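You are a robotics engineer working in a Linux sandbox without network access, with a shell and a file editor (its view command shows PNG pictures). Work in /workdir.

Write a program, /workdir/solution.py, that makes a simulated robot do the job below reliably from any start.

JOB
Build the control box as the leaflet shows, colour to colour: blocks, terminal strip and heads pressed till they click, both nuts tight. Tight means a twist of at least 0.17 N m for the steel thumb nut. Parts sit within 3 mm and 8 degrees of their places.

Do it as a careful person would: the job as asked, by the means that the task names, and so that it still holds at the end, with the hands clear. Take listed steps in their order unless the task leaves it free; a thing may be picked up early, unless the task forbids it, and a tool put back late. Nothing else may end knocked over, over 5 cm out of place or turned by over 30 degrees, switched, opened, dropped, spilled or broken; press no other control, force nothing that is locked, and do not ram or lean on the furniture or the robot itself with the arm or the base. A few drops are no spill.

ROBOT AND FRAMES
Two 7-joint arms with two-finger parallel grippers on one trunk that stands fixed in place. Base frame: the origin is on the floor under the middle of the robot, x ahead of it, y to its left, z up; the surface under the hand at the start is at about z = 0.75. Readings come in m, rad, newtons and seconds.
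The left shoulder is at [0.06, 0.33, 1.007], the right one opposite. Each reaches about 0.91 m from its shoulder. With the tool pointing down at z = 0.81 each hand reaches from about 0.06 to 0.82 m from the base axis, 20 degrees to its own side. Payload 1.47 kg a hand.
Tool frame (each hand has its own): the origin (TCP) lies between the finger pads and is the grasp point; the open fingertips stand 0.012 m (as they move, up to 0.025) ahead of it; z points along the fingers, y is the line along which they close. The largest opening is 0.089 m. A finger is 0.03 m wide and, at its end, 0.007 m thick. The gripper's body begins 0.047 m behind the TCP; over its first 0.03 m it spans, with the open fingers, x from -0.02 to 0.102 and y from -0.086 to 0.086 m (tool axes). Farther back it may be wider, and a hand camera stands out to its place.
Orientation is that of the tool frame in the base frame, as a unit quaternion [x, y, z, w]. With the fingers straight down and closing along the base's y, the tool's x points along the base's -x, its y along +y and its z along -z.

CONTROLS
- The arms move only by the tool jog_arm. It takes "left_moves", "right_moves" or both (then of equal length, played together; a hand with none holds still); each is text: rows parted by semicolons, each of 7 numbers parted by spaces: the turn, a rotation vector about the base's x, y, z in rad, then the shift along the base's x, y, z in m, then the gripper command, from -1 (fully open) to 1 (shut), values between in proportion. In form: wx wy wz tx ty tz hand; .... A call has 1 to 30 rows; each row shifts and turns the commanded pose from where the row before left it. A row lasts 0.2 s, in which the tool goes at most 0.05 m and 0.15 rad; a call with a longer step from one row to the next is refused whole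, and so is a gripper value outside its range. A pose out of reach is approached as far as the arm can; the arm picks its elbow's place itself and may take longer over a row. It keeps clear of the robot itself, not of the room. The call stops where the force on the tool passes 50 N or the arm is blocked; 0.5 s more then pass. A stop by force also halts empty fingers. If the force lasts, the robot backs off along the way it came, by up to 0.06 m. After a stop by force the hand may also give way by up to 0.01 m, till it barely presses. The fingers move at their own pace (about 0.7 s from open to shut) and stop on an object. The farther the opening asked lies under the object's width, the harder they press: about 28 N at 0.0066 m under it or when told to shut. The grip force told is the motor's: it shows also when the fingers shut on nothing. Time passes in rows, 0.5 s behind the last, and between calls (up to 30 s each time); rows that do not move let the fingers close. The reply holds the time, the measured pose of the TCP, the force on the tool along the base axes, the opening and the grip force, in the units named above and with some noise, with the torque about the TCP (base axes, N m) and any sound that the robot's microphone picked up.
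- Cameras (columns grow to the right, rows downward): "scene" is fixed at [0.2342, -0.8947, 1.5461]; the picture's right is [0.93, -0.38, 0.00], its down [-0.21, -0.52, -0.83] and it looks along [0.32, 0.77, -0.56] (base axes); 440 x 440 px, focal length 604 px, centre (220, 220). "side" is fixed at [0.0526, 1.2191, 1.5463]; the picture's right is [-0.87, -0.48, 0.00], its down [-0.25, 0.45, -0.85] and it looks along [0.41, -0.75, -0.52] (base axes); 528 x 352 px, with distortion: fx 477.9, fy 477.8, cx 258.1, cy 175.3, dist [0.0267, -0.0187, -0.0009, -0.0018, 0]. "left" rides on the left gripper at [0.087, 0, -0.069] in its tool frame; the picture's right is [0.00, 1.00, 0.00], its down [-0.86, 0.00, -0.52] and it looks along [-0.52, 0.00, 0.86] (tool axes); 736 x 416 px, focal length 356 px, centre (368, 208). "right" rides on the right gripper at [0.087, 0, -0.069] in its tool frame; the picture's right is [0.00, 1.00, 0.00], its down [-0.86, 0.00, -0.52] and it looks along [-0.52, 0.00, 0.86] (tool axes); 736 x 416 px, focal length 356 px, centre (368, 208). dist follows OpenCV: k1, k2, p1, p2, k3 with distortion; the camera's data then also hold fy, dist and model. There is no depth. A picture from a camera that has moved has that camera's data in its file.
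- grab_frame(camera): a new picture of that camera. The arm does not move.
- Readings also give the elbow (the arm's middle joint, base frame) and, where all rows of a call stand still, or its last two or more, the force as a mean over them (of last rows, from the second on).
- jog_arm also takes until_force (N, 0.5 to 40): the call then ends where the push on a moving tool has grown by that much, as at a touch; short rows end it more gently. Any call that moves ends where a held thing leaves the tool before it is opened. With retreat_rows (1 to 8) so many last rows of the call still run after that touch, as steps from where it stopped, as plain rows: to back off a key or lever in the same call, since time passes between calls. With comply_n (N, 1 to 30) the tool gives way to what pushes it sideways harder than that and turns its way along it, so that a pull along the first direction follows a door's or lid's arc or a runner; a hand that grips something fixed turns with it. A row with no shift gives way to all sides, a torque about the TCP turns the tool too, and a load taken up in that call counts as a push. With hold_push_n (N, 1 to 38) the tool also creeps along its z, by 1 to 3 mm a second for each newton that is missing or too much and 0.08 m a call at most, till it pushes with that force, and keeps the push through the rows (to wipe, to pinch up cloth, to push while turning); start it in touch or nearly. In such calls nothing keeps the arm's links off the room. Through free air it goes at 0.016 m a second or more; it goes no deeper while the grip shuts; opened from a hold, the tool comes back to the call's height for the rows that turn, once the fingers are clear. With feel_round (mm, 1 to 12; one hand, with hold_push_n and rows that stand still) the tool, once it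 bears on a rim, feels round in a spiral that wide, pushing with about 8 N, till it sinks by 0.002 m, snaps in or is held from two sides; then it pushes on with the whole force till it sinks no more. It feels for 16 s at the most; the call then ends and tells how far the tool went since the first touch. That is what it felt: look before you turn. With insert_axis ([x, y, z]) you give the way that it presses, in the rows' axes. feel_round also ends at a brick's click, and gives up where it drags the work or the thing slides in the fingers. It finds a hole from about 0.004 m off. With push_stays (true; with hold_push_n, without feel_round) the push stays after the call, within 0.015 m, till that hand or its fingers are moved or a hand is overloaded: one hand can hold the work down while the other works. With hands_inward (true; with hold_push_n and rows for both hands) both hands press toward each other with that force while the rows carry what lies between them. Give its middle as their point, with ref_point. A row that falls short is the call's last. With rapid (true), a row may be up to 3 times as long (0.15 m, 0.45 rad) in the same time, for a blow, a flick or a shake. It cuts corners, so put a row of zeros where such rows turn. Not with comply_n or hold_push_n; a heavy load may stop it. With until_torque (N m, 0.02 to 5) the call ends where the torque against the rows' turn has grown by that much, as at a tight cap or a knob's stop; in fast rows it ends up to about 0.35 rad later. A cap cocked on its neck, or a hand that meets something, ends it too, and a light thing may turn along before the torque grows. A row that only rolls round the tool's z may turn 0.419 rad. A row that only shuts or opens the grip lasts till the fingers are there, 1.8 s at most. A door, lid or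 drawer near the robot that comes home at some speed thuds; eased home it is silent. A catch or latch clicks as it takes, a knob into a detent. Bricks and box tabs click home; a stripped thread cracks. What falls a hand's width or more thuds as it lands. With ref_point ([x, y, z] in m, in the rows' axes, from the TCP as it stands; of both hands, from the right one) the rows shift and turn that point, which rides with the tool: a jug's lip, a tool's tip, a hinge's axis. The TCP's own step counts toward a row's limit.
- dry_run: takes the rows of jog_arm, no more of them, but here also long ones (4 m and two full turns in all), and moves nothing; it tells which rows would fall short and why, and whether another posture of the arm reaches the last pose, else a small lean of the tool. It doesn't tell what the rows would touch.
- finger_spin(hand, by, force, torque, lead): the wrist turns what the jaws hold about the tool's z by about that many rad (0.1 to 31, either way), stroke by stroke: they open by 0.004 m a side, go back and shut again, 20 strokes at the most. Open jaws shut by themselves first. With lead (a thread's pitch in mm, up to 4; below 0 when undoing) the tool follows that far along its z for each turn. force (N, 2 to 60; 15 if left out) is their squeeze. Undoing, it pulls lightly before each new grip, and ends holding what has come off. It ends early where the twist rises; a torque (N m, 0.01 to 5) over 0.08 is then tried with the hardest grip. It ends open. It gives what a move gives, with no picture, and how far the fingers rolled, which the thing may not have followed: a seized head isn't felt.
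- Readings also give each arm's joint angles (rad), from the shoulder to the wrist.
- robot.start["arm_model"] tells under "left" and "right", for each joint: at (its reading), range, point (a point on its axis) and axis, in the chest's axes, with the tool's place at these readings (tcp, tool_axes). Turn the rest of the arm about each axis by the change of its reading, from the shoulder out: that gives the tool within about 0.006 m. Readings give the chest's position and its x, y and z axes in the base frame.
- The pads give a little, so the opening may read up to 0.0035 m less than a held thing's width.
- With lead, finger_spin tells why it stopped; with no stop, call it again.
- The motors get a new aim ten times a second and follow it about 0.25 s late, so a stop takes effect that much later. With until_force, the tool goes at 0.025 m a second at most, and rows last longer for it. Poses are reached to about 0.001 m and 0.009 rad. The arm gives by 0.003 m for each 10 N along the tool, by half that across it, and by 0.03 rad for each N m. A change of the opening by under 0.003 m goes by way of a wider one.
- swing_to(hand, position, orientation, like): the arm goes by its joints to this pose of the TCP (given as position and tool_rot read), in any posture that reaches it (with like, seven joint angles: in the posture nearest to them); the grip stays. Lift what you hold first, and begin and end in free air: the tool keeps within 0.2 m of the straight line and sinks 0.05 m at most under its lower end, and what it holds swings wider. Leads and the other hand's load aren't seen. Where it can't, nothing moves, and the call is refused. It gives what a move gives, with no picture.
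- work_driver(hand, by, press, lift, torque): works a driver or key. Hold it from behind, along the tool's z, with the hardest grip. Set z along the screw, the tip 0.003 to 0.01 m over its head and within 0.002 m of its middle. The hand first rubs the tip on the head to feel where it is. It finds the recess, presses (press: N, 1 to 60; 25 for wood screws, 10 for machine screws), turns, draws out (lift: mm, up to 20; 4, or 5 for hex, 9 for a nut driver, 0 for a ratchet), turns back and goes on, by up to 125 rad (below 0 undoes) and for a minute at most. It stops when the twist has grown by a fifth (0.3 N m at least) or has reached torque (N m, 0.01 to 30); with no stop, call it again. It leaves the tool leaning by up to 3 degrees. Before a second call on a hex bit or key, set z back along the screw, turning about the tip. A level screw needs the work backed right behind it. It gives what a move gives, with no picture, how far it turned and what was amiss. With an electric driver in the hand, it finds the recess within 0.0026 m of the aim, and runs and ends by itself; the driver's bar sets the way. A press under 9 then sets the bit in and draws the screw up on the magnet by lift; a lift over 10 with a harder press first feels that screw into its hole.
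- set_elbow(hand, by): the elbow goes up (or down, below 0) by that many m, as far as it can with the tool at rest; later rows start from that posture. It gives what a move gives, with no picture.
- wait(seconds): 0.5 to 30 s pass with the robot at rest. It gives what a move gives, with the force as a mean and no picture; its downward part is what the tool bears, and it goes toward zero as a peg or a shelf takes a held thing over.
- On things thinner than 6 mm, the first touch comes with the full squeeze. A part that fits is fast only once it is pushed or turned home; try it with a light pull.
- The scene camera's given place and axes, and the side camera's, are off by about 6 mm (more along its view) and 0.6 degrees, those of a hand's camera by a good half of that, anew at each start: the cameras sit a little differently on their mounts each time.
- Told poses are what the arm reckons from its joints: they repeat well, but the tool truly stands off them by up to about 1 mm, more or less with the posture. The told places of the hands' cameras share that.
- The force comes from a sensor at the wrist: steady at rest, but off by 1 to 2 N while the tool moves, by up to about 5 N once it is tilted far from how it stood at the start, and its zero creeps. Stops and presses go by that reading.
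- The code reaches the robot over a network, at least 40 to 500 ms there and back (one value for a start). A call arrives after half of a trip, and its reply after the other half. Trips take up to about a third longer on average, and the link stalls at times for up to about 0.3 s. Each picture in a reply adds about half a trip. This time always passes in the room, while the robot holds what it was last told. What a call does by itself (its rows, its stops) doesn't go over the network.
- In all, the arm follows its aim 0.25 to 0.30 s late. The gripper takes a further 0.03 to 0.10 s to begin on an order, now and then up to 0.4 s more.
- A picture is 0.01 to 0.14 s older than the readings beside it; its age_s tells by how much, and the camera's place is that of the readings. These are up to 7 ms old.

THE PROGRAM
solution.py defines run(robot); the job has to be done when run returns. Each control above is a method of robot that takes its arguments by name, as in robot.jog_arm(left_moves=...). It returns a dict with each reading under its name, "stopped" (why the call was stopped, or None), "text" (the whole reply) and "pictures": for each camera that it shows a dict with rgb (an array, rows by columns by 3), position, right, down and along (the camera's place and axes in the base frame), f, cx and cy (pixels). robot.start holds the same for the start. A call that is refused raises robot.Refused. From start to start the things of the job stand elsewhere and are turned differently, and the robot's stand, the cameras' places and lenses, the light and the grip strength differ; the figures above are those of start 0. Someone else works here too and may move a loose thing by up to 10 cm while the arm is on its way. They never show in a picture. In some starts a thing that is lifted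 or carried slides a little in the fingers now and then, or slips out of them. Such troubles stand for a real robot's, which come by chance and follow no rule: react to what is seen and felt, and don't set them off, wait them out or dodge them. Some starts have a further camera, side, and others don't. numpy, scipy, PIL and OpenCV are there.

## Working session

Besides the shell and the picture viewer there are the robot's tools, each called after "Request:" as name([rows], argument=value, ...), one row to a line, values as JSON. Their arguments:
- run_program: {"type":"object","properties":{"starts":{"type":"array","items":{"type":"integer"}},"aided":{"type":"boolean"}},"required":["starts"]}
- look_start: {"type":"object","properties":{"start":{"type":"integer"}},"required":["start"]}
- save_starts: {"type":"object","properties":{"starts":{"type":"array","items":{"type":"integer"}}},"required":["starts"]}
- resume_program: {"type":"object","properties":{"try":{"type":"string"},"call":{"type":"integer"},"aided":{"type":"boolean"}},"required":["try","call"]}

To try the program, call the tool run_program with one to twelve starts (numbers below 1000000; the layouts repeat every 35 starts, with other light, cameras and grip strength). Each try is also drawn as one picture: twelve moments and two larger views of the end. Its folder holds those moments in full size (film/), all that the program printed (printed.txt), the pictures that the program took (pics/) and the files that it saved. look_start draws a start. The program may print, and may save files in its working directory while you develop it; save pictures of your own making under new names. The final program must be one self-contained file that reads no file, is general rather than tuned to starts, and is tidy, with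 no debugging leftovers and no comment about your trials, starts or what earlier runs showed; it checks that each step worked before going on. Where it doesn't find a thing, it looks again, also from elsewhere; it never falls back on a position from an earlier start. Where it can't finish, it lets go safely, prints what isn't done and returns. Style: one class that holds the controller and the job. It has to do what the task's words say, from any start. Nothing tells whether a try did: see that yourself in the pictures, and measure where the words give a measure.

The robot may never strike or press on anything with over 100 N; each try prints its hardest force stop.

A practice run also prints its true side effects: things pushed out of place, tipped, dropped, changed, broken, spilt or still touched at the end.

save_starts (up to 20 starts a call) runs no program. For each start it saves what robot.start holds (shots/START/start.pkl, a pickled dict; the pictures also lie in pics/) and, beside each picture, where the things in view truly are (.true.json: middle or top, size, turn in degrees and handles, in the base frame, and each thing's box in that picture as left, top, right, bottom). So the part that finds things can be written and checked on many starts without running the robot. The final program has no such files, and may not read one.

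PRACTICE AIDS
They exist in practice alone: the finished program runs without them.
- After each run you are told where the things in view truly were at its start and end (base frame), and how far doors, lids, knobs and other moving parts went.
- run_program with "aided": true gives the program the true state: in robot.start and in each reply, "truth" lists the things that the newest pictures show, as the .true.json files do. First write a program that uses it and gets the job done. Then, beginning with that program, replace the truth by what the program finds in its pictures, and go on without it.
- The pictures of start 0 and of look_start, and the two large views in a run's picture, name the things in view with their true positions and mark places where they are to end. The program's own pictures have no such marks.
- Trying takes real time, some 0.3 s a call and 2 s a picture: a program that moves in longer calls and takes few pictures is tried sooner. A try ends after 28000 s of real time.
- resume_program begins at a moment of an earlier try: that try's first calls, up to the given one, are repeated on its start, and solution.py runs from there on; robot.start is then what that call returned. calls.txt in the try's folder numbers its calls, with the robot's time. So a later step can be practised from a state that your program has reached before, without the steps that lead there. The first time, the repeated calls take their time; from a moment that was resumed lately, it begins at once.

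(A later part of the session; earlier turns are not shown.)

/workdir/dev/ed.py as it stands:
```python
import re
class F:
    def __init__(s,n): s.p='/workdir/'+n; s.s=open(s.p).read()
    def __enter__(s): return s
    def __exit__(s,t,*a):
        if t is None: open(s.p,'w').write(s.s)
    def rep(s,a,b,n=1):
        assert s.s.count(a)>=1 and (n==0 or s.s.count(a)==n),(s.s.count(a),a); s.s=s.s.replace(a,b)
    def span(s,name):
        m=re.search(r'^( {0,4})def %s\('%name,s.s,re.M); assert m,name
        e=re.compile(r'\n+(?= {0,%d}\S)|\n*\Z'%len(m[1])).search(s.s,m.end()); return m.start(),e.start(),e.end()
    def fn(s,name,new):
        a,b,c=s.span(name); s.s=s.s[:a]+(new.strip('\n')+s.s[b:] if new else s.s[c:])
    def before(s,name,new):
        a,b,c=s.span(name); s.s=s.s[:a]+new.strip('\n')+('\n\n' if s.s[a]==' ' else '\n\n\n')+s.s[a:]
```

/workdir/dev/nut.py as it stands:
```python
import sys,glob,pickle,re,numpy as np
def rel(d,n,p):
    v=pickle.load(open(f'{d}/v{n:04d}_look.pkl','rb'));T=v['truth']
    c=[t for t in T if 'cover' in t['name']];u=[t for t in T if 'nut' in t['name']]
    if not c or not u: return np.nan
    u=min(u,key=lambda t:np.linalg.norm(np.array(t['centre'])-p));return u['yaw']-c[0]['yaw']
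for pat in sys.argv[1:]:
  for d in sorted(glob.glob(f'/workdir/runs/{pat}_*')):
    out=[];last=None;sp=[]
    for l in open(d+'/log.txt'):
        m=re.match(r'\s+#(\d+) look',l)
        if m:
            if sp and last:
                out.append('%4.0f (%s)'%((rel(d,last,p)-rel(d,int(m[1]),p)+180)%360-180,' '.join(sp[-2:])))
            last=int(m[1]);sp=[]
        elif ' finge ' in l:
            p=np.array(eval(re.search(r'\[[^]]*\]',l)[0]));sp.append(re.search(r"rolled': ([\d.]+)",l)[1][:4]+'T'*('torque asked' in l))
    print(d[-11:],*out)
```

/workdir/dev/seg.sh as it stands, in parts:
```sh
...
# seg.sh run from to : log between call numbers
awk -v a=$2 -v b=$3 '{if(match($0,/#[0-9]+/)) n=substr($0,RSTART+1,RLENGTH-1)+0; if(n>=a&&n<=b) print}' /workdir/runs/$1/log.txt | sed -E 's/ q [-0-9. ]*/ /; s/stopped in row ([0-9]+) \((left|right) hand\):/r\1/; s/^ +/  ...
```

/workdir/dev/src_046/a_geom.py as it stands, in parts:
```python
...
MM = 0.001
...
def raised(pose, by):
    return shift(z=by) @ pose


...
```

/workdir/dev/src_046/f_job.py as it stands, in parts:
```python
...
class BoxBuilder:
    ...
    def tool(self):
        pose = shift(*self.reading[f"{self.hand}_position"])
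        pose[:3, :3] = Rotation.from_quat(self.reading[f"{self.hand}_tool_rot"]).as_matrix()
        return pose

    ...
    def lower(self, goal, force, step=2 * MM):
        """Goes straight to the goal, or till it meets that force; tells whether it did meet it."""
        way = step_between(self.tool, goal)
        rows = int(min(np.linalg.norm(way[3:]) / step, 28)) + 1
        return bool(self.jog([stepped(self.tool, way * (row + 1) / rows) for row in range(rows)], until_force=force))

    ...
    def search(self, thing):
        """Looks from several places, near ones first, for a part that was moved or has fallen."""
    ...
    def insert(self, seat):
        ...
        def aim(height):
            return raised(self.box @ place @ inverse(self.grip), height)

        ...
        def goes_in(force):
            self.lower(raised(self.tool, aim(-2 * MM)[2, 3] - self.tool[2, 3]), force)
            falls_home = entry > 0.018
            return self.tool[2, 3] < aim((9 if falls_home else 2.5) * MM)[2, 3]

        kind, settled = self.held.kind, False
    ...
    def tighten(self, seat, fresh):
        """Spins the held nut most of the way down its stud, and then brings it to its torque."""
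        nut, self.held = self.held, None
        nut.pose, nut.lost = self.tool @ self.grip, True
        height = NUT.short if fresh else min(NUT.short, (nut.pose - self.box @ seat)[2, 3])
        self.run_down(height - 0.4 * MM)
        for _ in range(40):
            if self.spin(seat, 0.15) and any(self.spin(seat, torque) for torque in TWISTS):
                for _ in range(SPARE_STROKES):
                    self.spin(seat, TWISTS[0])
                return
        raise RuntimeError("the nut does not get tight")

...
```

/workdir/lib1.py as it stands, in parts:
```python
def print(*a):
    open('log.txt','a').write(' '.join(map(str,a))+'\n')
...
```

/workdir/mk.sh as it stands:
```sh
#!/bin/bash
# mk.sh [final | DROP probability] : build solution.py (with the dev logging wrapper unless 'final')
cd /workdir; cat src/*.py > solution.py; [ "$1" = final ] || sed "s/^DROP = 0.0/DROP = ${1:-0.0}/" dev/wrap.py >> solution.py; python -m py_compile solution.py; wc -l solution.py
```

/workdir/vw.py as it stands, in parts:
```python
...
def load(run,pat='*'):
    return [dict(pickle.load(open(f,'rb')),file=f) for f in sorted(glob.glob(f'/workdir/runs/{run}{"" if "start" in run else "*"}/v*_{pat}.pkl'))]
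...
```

Request:
run_program(starts=[305,308,311,304], aided=true)

```text
start 305: the program ran to its end; ended at 1234 s after 665 calls; force stops 0; side effects: none; picture: runs/050_start305/film.png
truly, at the start (base frame, m): control box base middle [0.627, 0.15, 0.781], turned 89.0 degrees; cable gland middle [0.68, 0.311, 0.758], turned -29.0 degrees; control box cover middle [0.433, 0.446, 0.775], turned -88.0 degrees; button collar middle [0.674, -0.059, 0.755], turned -157.0 degrees; plunger middle [0.499, -0.181, 0.77], turned 150.0 degrees; button collar middle [0.582, -0.118, 0.755], turned -170.0 degrees; plunger middle [0.71, -0.221, 0.77], turned 16.0 degrees; button collar middle [0.76, 0.158, 0.755], turned 69.0 degrees; pilot lamp middle [0.709, 0.02, 0.77], turned -93.0 degrees; contact block middle [0.515, 0.526, 0.768], turned -50.0 degrees; contact block middle [0.775, 0.291, 0.768], turned -126.0 degrees; contact block middle [0.743, 0.228, 0.768], turned -46.0 degrees; terminal strip middle [0.511, 0.301, 0.766], turned 158.0 degrees; steel thumb nut middle [0.503, 0.374, 0.757], turned -111.0 degrees; steel thumb nut middle [0.522, 0.123, 0.757], turned 0.0 degrees; stop mushroom middle [0.518, 0.003, 0.767], turned -84.0 degrees
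truly, at the end (base frame, m): control box base middle [0.628, 0.149, 0.781], turned 89.0 degrees; cable gland middle [0.631, 0.278, 0.765], turned 89.0 degrees; control box cover middle [0.629, 0.149, 0.799], turned 89.0 degrees; button collar middle [0.629, 0.148, 0.809], turned 157.0 degrees; plunger middle [0.628, 0.097, 0.814], turned 174.0 degrees; button collar middle [0.628, 0.097, 0.809], turned 174.0 degrees; plunger middle [0.629, 0.15, 0.814], turned 45.0 degrees; button collar middle [0.63, 0.201, 0.809], turned 8.0 degrees; pilot lamp middle [0.63, 0.202, 0.814], turned -79.0 degrees; contact block middle [0.627, 0.097, 0.776], turned -90.0 degrees; contact block middle [0.628, 0.149, 0.776], turned -91.0 degrees; contact block middle [0.629, 0.201, 0.776], turned -91.0 degrees; terminal strip middle [0.629, 0.175, 0.774], turned 89.0 degrees; steel thumb nut middle [0.627, 0.052, 0.811], turned 171.0 degrees; steel thumb nut middle [0.63, 0.246, 0.811], turned -9.0 degrees; stop mushroom middle [0.628, 0.097, 0.832], turned -71.0 degrees
The control box is built.

start 308: the program ran to its end; ended at 1200 s after 677 calls; force stops 0; side effects: none; picture: runs/050_start308/film.png
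truly, at the start (base frame, m): control box base middle [0.565, -0.023, 0.781], turned 86.0 degrees; cable gland middle [0.461, 0.198, 0.758], turned -4.0 degrees; control box cover middle [0.466, 0.382, 0.775], turned -114.0 degrees; button collar middle [0.477, -0.272, 0.755], turned 1.0 degrees; plunger middle [0.421, -0.095, 0.77], turned -127.0 degrees; button collar middle [0.515, -0.401, 0.755], turned -102.0 degrees; plunger middle [0.628, -0.088, 0.77], turned 169.0 degrees; button collar middle [0.585, -0.392, 0.755], turned 9.0 degrees; pilot lamp middle [0.629, -0.27, 0.77], turned -155.0 degrees; contact block middle [0.485, 0.024, 0.768], turned -24.0 degrees; contact block middle [0.635, 0.025, 0.768], turned -176.0 degrees; contact block middle [0.463, 0.122, 0.768], turned -115.0 degrees; terminal strip middle [0.574, 0.167, 0.766], turned 130.0 degrees; steel thumb nut middle [0.554, -0.239, 0.757], turned -168.0 degrees; steel thumb nut middle [0.493, -0.327, 0.757], turned 42.0 degrees; stop mushroom middle [0.677, -0.134, 0.767], turned -114.0 degrees
truly, at the end (base frame, m): control box base middle [0.565, -0.023, 0.781], turned 85.0 degrees; cable gland middle [0.576, 0.106, 0.765], turned 85.0 degrees; control box cover middle [0.566, -0.023, 0.799], turned 85.0 degrees; button collar middle [0.57, 0.029, 0.809], turned 40.0 degrees; plunger middle [0.566, -0.023, 0.814], turned -120.0 degrees; button collar middle [0.562, -0.074, 0.809], turned -32.0 degrees; plunger middle [0.562, -0.074, 0.814], turned 172.0 degrees; button collar middle [0.566, -0.022, 0.809], turned 65.0 degrees; pilot lamp middle [0.57, 0.029, 0.814], turned -113.0 degrees; contact block middle [0.561, -0.075, 0.776], turned 85.0 degrees; contact block middle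 [0.565, -0.023, 0.776], turned 85.0 degrees; contact block middle [0.569, 0.029, 0.776], turned -94.0 degrees; terminal strip middle [0.567, 0.003, 0.774], turned 85.0 degrees; steel thumb nut middle [0.557, -0.12, 0.811], turned -150.0 degrees; steel thumb nut middle [0.573, 0.074, 0.811], turned 104.0 degrees; stop mushroom middle [0.562, -0.075, 0.832], turned -104.0 degrees
Trying again, as the fingers did not get hold of the cable gland.
The control box is built.

start 311: the program ran to its end; ended at 1593 s after 805 calls; force stops 0; side effects: none; picture: runs/050_start311/film.png
truly, at the start (base frame, m): control box base middle [0.66, 0.079, 0.781], turned 11.0 degrees; cable gland middle [0.631, 0.324, 0.758], turned -114.0 degrees; control box cover middle [0.783, 0.281, 0.775], turned -109.0 degrees; button collar middle [0.827, 0.031, 0.755], turned -41.0 degrees; plunger middle [0.611, -0.103, 0.77], turned 1.0 degrees; button collar middle [0.711, -0.116, 0.755], turned -115.0 degrees; plunger middle [0.546, -0.014, 0.77], turned -4.0 degrees; button collar middle [0.904, -0.313, 0.755], turned 72.0 degrees; pilot lamp middle [0.73, -0.002, 0.77], turned -177.0 degrees; contact block middle [0.655, 0.17, 0.768], turned 1.0 degrees; contact block middle [0.57, 0.271, 0.768], turned 121.0 degrees; contact block middle [0.572, 0.214, 0.768], turned 89.0 degrees; terminal strip middle [0.535, 0.159, 0.766], turned 88.0 degrees; steel thumb nut middle [0.572, -0.244, 0.757], turned 59.0 degrees; steel thumb nut middle [0.721, -0.26, 0.757], turned -165.0 degrees; stop mushroom middle [0.655, -0.256, 0.767], turned 72.0 degrees
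truly, at the end (base frame, m): control box base middle [0.499, -0.167, 0.781], turned -91.0 degrees; cable gland middle [0.496, -0.296, 0.765], turned -91.0 degrees; control box cover middle [0.5, -0.168, 0.799], turned -91.0 degrees; button collar middle [0.5, -0.167, 0.809], turned -27.0 degrees; plunger middle [0.5, -0.167, 0.814], turned 2.0 degrees; button collar middle [0.501, -0.115, 0.809], turned -72.0 degrees; plunger middle [0.501, -0.116, 0.814], turned -6.0 degrees; button collar middle [0.498, -0.219, 0.809], turned 101.0 degrees; pilot lamp middle [0.499, -0.219, 0.814], turned 166.0 degrees; contact block middle [0.5, -0.115, 0.776], turned -91.0 degrees; contact block middle [0.499, -0.167, 0.776], turned 89.0 degrees; contact block middle [0.498, -0.219, 0.776], turned 90.0 degrees; terminal strip middle [0.498, -0.193, 0.774], turned 89.0 degrees; steel thumb nut middle [0.5, -0.07, 0.811], turned 98.0 degrees; steel thumb nut middle [0.497, -0.264, 0.811], turned 158.0 degrees; stop mushroom middle [0.5, -0.116, 0.832], turned 101.0 degrees
Trying again, as there is no way to let go of the cover as it is held.
The control box is built.

start 304: the program ran to its end; ended at 1328 s after 720 calls; force stops 0; side effects: none; picture: runs/050_start304/film.png
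truly, at the start (base frame, m): control box base middle [0.606, -0.063, 0.781], turned 30.0 degrees; cable gland middle [0.502, 0.257, 0.758], turned 71.0 degrees; control box cover middle [0.77, 0.385, 0.775], turned -1.0 degrees; button collar middle [0.437, -0.16, 0.755], turned 148.0 degrees; plunger middle [0.47, 0.172, 0.77], turned -72.0 degrees; button collar middle [0.517, -0.203, 0.755], turned -36.0 degrees; plunger middle [0.439, -0.062, 0.77], turned 83.0 degrees; button collar middle [0.671, -0.243, 0.755], turned 22.0 degrees; pilot lamp middle [0.386, -0.043, 0.77], turned -119.0 degrees; contact block middle [0.556, 0.206, 0.768], turned 67.0 degrees; contact block middle [0.375, 0.282, 0.768], turned -164.0 degrees; contact block middle [0.675, 0.236, 0.768], turned -118.0 degrees; terminal strip middle [0.617, 0.181, 0.766], turned 14.0 degrees; steel thumb nut middle [0.544, 0.058, 0.757], turned -70.0 degrees; steel thumb nut middle [0.472, 0.059, 0.757], turned -55.0 degrees; stop mushroom middle [0.692, -0.41, 0.767], turned 150.0 degrees
truly, at the end (base frame, m): control box base middle [0.564, -0.091, 0.781], turned -51.0 degrees; cable gland middle [0.646, -0.191, 0.765], turned -51.0 degrees; control box cover middle [0.564, -0.091, 0.799], turned -51.0 degrees; button collar middle [0.532, -0.051, 0.809], turned 97.0 degrees; plunger middle [0.564, -0.091, 0.814], turned -94.0 degrees; button collar middle [0.598, -0.131, 0.809], turned 33.0 degrees; plunger middle [0.531, -0.051, 0.814], turned 80.0 degrees; button collar middle [0.565, -0.091, 0.809], turned 32.0 degrees; pilot lamp middle [0.597, -0.132, 0.814], turned -142.0 degrees; contact block middle [0.531, -0.051, 0.776], turned -51.0 degrees; contact block middle [0.597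, -0.131, 0.776], turned 130.0 degrees; terminal strip middle [0.581, -0.111, 0.774], turned -50.0 degrees; steel thumb nut middle [0.626, -0.166, 0.811], turned -158.0 degrees; steel thumb nut middle [0.503, -0.016, 0.811], turned -53.0 degrees; stop mushroom middle [0.531, -0.051, 0.832], turned 174.0 degrees; start button head middle [0.564, -0.091, 0.828], turned -81.0 degrees
Trying again, as there is no way to let go of the blue block as it is held.
Trying again, as the cable gland slipped out of the fingers.
The control box is built.
```

```bash
cd /workdir && cp dev/solution_049.py solution.py; grep -h "SETBACK" runs/050_*/log.txt; awk '/== cable gland/{f=1} /== terminal/{f=0} f' runs/050_start308/log.txt | sed -E 's/ q [-0-9. ]*/ /; s/stopped in row ([0-9]+) \((left|right) hand\):/r\1/; s/^ +/ /; s/ t [0-9.]+ / /; s/  +/ /g; s/jog_a//' | cut -c1-160
```

```text
!! SETBACK #134 in insert RuntimeError('there is no way to let go of the blue block as it is held')
!! SETBACK #173 in insert RuntimeError('the cable gland slipped out of the fingers')
!! SETBACK #129 in pick RuntimeError('the fingers did not get hold of the cable gland')
!! SETBACK #206 in insert RuntimeError('there is no way to let go of the cover as it is held')
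== cable gland x130 #121 cpu 22
 pick cable gland right (0.4615 0.1980 0.7500 y-3.6 t0.0) cost 1.06 lean 0.00 open 36 w 22 -> 
 #122  r [0.5699, 0.0292, 0.8529] F [-0.3, -0.1, -0.4] gap 0.0348 
 #123  r [0.4687, 0.1972, 0.8529] F [0.0, -0.1, -0.2] gap 0.036 
 #125 look 
 ~ locate cable gland sup 0.88 n 92 (0.4613 0.1981 0.7500 y-3.6 t0.0) d [ 0. -0. -0.8 -0.2 0.1 -0. ] ERR [-0.3 -0.1 -0.3] tilt 0
 * #126 moved gland [0.472, 0.142, 0.758] y-20 t0
 #126  r 5 [0.4688, 0.1968, 0.7918] F [0.0, 0.1, -0.1] gap 0.036 
 #127  r 5 [0.469, 0.1973, 0.7779] F [-0.3, -0.2, -0.4] gap 0.036 
 #128  r [0.469, 0.1973, 0.7779] F [-0.3, -0.2, -0.1] gap 0.0 
 #129  r [0.469, 0.1973, 0.7779] F [-0.2, 0.0, -0.2] gap 0.036 
!! SETBACK #129 in pick RuntimeError('the fingers did not get hold of the cable gland')
== cable gland x130 #129 cpu 22
 search cable gland(0.4613 0.1981 0.7500 y-3.6 t0.0)
 #130  r [0.3444, -0.6496, 1.0671] F [-0.6, 0.0, -0.2] gap 0.036 
 #131  r [0.3398, -0.6818, 1.0774] F [-0.3, 0.1, -0.6] gap 0.036 
 #132 swing r [0.3398, -0.6817, 1.0775] F [-0.4, -0.1, -0.4] gap 0.036 
 #133  l [0.3396, 0.6821, 1.0768] F [0.2, -0.2, 0.4] gap 0.0252 
 #134  l [0.4383, 0.1973, 0.9701] F [-0.2, -0.2, -0.1] gap 0.0888 
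 #136 look 
 ~ found_seated cable gland sup 0.14 n 93 (0.5759 0.1054 0.7585 y85.4 t0.2) d [ 3. 0. 3. -0. -0.1 1. ] ERR [-103.9 36.7 8.2] tilt 0
 ~ found_seated cable gland sup 0.15 n 100 (0.5760 0.1055 0.7602 y85.4 t0.1) d [-2. 0.6 3.1 0. 0. -0.3] ERR [-103.9 36.6 10. ] tilt 0
 ~ found_seated cable gland sup 0.14 n 98 (0.5760 0.1054 0.7652 y85.1 t0.3) d [ 5.9 0.2 -2. 0. -0.1 1.7] ERR [-103.9 36.8 14.9] tilt 0
 #137  l [0.4382, 0.1975, 0.9702] F [-0.4, 0.1, 0.2] gap 0.0888 
 #138  l [0.5211, 0.1156, 0.9396] F [0.0, -0.1, 0.0] gap 0.0888 
 #140 look 
 #141  l [0.5211, 0.1156, 0.9396] F [0.0, -0.1, 0.3] gap 0.0888 
 #142  l [0.4696, 0.2005, 0.9398] F [0.2, -0.4, 0.2] gap 0.0888 
 #144 look 
 #145  l [0.4696, 0.2003, 0.9398] F [0.2, -0.4, 0.2] gap 0.0888 
 #146  l [0.4305, 0.1301, 0.94] F [0.1, -0.1, 0.3] gap 0.0888 
 #147  l [0.4223, 0.1151, 0.9394] F [0.1, -0.3, 0.2] gap 0.0888 
 #149 look 
 * exam gland 0.78 t0 ERR [ 0.2 0.2 -0.4] tilt 0
 found (0.4722 0.1422 0.7499 y-19.9 t0.0)
 pick cable gland right (0.4722 0.1422 0.7499 y-19.9 t0.0) cost 1.18 lean 0.00 open 36 w 22 -> 
 #150  l [0.3408, 0.6642, 1.0714] F [0.0, -1.0, 0.5] gap 0.0888 
 #151  l [0.3381, 0.6833, 1.0756] F [0.2, -0.4, -0.1] gap 0.0888 
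 #152 swing l [0.3397, 0.6824, 1.0773] F [0.0, -0.4, 0.5] gap 0.0888 
 #153  r [0.3396, -0.6832, 1.0769] F [0.0, 0.0, -0.2] gap 0.036 
 #154  r [0.48, 0.1393, 0.8523] F [0.1, 0.0, -0.3] gap 0.036 
 #156 look 
 ~ locate cable gland sup 0.90 n 92 (0.4724 0.1418 0.7500 y-20.0 t0.0) d [-0. -0.1 -2.5 0.2 -0.3 -0. ] ERR [-0.4 0. -0.3] tilt 0
 #157  r 5 [0.4802, 0.1391, 0.7924] F [-0.5, -0.1, 0.0] gap 0.036 
 #158  r 5 [0.4797, 0.1387, 0.7778] F [-0.5, -0.1, 0.0] gap 0.036 
 #159  r [0.4797, 0.1388, 0.7779] F [-0.3, -0.1, -0.1] gap 0.022 
 #160  r [0.5724, 0.0744, 0.8558] F [-0.3, -0.2, 0.0] gap 0.022 
 #162 look held ERR [ 1.3 0.7 -0.4] tilt 0
 ~ fit cable gland sup 0.77 n 38 (0.5715 0.0659 0.8279 y85.3 t0.2) d [-4. 0.6 0.3 -0.1 -0.8 0. ] ERR [ 2.1 0.7 -0.4] tilt 0
 ~ locate base sup 0.71 n 107 (0.5656 -0.0234 0.7499 y85.4 t0.0) d [-0.2 0.2 1.6 0.5 -0.1 -0.1] ERR [1.4 0.7 0.4] tilt 0
 #163  r [0.5766, 0.114, 0.8562] F [0.0, 0.2, -0.4] gap 0.022 
 #164  r [0.5766, 0.1147, 0.8142] F [-0.1, -0.1, -0.3] gap 0.022 
 #166 look held ERR [ 1.7 0.8 -0.7] tilt 0
 ~ fit cable gland sup 0.81 n 42 (0.5757 0.1062 0.7866 y85.2 t0.3) d [-2.4 -0.2 -0.3 0. -0. 0. ] ERR [ 1.7 0.9 -0.7] tilt 0
 ~ insert base sup 0.85 n 45 (0.5655 -0.0236 0.7499 y85.5 t0.0) d [ 0.1 0.1 0.3 -0.1 -0.2 0. ] ERR [1.5 0.7 0.4] tilt 0
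 #167  r [0.5767, 0.1136, 0.81] F [-0.3, 0.1, -0.2] gap 0.022 
 #168  r [0.5768, 0.1139, 0.8072] F [-0.3, 0.0, -0.6] gap 0.022 
 #169  r [0.5764, 0.1146, 0.8055] F [-0.2, 0.1, -0.4] gap 0.022 
 #170  r 3 [0.5755, 0.1143, 0.8014] F [-0.1, -0.5, -0.4] gap 0.022 r5 TOUCH 
 #171  r 12 [0.5755, 0.1139, 0.7974] F [0.3, -2.0, -0.3] gap 0.022 
 #172  r 8 [0.5769, 0.1138, 0.7857] F [-0.9, -3.2, 2.8] gap 0.022 
 #173  r [0.5766, 0.1138, 0.7857] F [-0.1, 0.1, -0.5] gap 0.0288 
 #174  r [0.5761, 0.1143, 0.8502] F [-0.4, 0.1, -0.3] gap 0.0288 
 #176 look 
 ~ locate base sup 0.90 n 128 (0.5654 -0.0235 0.7499 y85.5 t0.0) d [ 0.2 0.5 0. -0.2 0. -0.1] ERR [1.5 0.5 0.4] tilt 0
 ~ confirm cable gland sup 0.87 n 91 (0.5756 0.1056 0.7578 y85.5 t1.6) d [-28.2 -1.7 1. 0. 0.1 0.4] ERR [0.1 0.6 0.6] tilt 5
```

```bash
cd /workdir && cat > dev/nut2.py <<'E'
import sys,glob,re,pickle,numpy as np
sys.argv,pats=sys.argv[:1],sys.argv[1:]
exec(open('/workdir/dev/nut.py').read())
for pat in pats:
  for d in sorted(glob.glob(f'/workdir/runs/{pat}_*')):
    L=open(d+'/log.txt').read().split('\n')
    for i,l in enumerate(L):
        if '~ insert cover' in l and any('fit thumb nut' in x for x in L[i-3:i]):
            n=int(re.search(r'#(\d+) look',[x for x in L[i-6:i] if ' look' in x][-1])[1])
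            J=[];e=None
            for x in L[i+1:]:
                m=re.match(r'\s+#(\d+) look',x)
                if m: e=int(m[1]);break
                m=re.search(r'jog_a . (\S*) t \S+ (\[[^]]*\]) F (\[[^]]*\]) gap (\S+)',x)
                if m: J.append((m[1],eval(m[2]),eval(m[3]),float(m[4]),'TOUCH' in x))
            st=pickle.load(open(f'{d}/v{n:04d}_look.pkl','rb'))['state']
            z0=float(re.search(r'\(\S+ \S+ (\S+)',l)[1])+.036+st['grip'][2,3]
            k=next((k for k,j in enumerate(J) if j[0]=='3'),None)
            if k is None: continue
            p=np.array(J[k][1]);a=(rel(d,n,p)-rel(d,e,p))%360 if len(J)>40 else -1
            o=next((q for q,j in enumerate(J) if j[3]>.028),len(J))
            print(d[-12:].replace('_start',' '),n,'%4.0f'%a,' | '.join('%s %.1f F%.0f,%.0f%s'%(j[0],(j[1][2]-z0)*1000,np.hypot(*j[2][:2]),j[2][2],'T'*j[4]) for j in J[k:o][:5]))
E
python dev/nut2.py 033 046 048 050
```

```text
/033 35 208   18 3 0.2 F0,1T |  -0.1 F3,2
/033 35 353   20 3 0.2 F1,1T |  0.3 F2,2
/033 36 222   22 3 0.0 F1,-0T |  -0.1 F2,1
/033 36 362   20 3 0.4 F1,-0T |  0.1 F1,-0
/033 40 232  120 3 1.9 F1,-0T |  2.1 F0,-0
/033 40 388   22 3 -0.8 F2,0T |  -1.1 F1,-1
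/033 41 223   18 3 -0.1 F0,0T |  -0.3 F2,-0
/033 41 361   20 3 -0.4 F0,0T |  -0.7 F2,-0
/033 44 246  121 3 -0.1 F1,-4T |  2.4 F0,-0
/033 44 383  187 3 2.1 F1,0T |  2.3 F1,1
/033 48 210   18 3 -0.5 F1,-0T |  -0.8 F2,-0
/033 48 320   21 3 -0.7 F1,2 |  -1.0 F1,2
/033 52 220   21 3 -0.4 F1,-3T |  -0.5 F2,-3
/033 52 343   22 3 0.3 F0,-0T |  -0.2 F2,-1
/033 58 532   20 3 0.1 F0,0T |  0.0 F1,-1
/033 58 648   16 3 -0.2 F1,0T |  -0.5 F3,0
/033 66 226   21 3 1.0 F3,0T |  0.5 F1,-2
/033 66 336   34 3 2.8 F1,0T | 12 0.9 F1,5 | 8 0.9 F4,11 |  0.3 F3,9
/033 69 226   19 3 -0.4 F0,0T |  -0.8 F0,-1
/033 69 340   21 3 -0.3 F0,0T |  -0.7 F1,-0
46 1017 406   22 3 -0.0 F0,-0T |  -0.3 F3,-0
46 1017 526   25 3 -0.7 F1,1T |  -0.9 F5,-1
46 1027 211  149 3 2.4 F0,0T |  2.4 F0,-0
46 1027 352   26 3 -0.0 F0,1T |  -0.4 F2,1
46 1038 314  146 3 0.2 F0,-4T |  1.7 F1,-1
46 1038 446   21 3 -0.2 F0,-1T |  -0.5 F3,0
46 1042 633   23 3 -0.2 F0,1T |  -0.1 F1,-1
46 1042 752   24 3 -0.8 F0,1T |  -0.6 F2,1
46 1054 410   22 3 0.4 F1,0T |  0.1 F0,-0
46 1054 597   21 3 -0.4 F1,0T |  -0.7 F2,0
46 1102 229   21 3 0.2 F1,-0T |  -0.0 F3,-3
46 1102 359   24 3 0.2 F0,0T |  -0.2 F2,0
048 125 369   26 3 0.3 F1,0T |  -0.0 F3,0
048 125 495   20 3 0.2 F0,0T |  -0.3 F4,0
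048 210 205   22 3 0.4 F0,-0T |  0.1 F1,-1
048 210 328   24 3 -0.1 F0,0T |  -0.1 F2,0
048 211 225   24 3 -0.2 F1,0T |  -0.4 F2,-0
048 211 369   22 3 -0.5 F1,-0T |  -0.7 F3,0
048 213 206   21 3 -1.0 F1,0T |  -1.1 F4,1
048 213 326   24 3 -0.4 F0,0T |  -0.7 F3,-1
048 215 209   23 3 0.2 F1,0T |  0.0 F3,-1
048 215 335   23 3 -0.5 F1,0T |  -0.4 F4,2
048 217 216   21 3 -0.4 F0,1T |  -0.6 F3,2
048 217 349   21 3 -0.0 F0,-0T |  -0.3 F2,-1
048 219 225   22 3 -0.5 F0,1T |  -0.7 F2,-0
048 219 350   23 3 -0.0 F0,0T |  -0.4 F2,-2
048 222 213   23 3 -0.2 F1,1T |  -0.5 F1,-2
048 222 338  177 3 0.5 F1,-2T |  3.1 F0,-0
048 224 214   21 3 0.2 F0,0T |  0.0 F2,0
048 224 399   23 3 0.3 F1,1T |  -0.2 F3,-2
048 229 237  163 3 2.0 F1,-0T |  2.7 F1,1
048 229 371   22 3 0.2 F0,-0T |  0.1 F4,-0
050 304 278   22 3 -0.2 F0,-0T |  -0.6 F3,-1
050 304 401   22 3 0.2 F0,0T |  0.0 F0,0
050 305 206   19 3 0.2 F1,0T |  -0.1 F4,1
050 305 325   24 3 -0.1 F1,0T |  -0.1 F3,1
050 308 238   21 3 -0.3 F1,-0T |  -0.8 F4,-1
050 308 364   23 3 -0.1 F1,-0T |  -0.6 F4,1
050 311 254   20 3 -0.1 F1,-1T |  -0.4 F3,0
050 311 408   21 3 0.2 F1,0T |  -0.4 F2,-3
```

```bash
cd /workdir && python - <<'E'
exec(open('dev/ed.py').read())
with F('src/f_job.py') as f:
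    f.rep("""            return self.tool[2, 3] < aim((9 if falls_home else 2.5) * MM)[2, 3]
""","""            return self.tool[2, 3] < aim(9 * MM if falls_home else min(2.5 * MM, entry / 2))[2, 3]
""")
    f.rep("""        nut, self.held = self.held, None
""","""        self.lower(raised(self.tool, -3 * MM), 3, MM)
        nut, self.held = self.held, None
""")
    f.rep("Spins the held nut most of the way down its stud, and then brings it to its torque.","Sets the held nut on its thread, spins it most of the way down, and then brings it to its torque.")
E
cat > dev/ins.py <<'E'
import sys,glob,re,collections
C=collections.defaultdict(collections.Counter)
for pat in sys.argv[1:]:
  for d in sorted(glob.glob(f'/workdir/runs/{pat}_*')):
    for seg in open(d+'/log.txt').read().split('\n== ')[1:]:
        name=seg.split(' x')[0];n=seg.count('~ insert');w=len(re.findall(r'jog_a . 12 t',seg))
        if n and 'slipped' not in seg:
            C[name][(n,w,'ok' if 'SETBACK' not in seg else 'X')]+=1
            if n>1 or 'SETBACK' in seg: print(d[-13:],seg.split('\n')[0],n,w,re.findall(r'SETBACK.*',seg))
for k,v in C.items(): print(k,dict(v))
E
python dev/ins.py 033 046 048 050
```

```text
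046_start1102 cover x0  #184 t 311 cpu 31 2 1 []
/048_start217 cable gland x130  #124 t 209 cpu 15 2 1 []
/050_start311 cover x0  #182 t 316 cpu 36 2 1 ["SETBACK #206 in insert RuntimeError('there is no way to let go of the cover as it is held')"]
red block {(1, 0, 'ok'): 21, (1, 1, 'ok'): 9}
green block {(1, 1, 'ok'): 10, (1, 0, 'ok'): 20}
blue block {(1, 0, 'ok'): 18, (1, 1, 'ok'): 12}
cable gland {(1, 0, 'ok'): 15, (1, 1, 'ok'): 13, (2, 1, 'ok'): 1}
terminal strip {(1, 1, 'ok'): 6, (1, 0, 'ok'): 23}
cover {(1, 0, 'ok'): 22, (1, 1, 'ok'): 7, (2, 1, 'ok'): 1, (2, 1, 'X'): 1}
thumb nut {(1, 0, 'ok'): 59, (1, 1, 'ok'): 1}
collar {(1, 0, 'ok'): 67, (1, 1, 'ok'): 22}
plunger {(1, 0, 'ok'): 51, (1, 1, 'ok'): 8}
pilot lamp {(1, 0, 'ok'): 17, (1, 1, 'ok'): 12}
mushroom head {(1, 0, 'ok'): 21, (1, 1, 'ok'): 9}
start head {(1, 0, 'ok'): 13, (1, 1, 'ok'): 17}
lamp lens {(1, 1, 'ok'): 20, (1, 0, 'ok'): 10}
```

```bash
cd /workdir && ./mk.sh
```

```text
1949 solution.py
```

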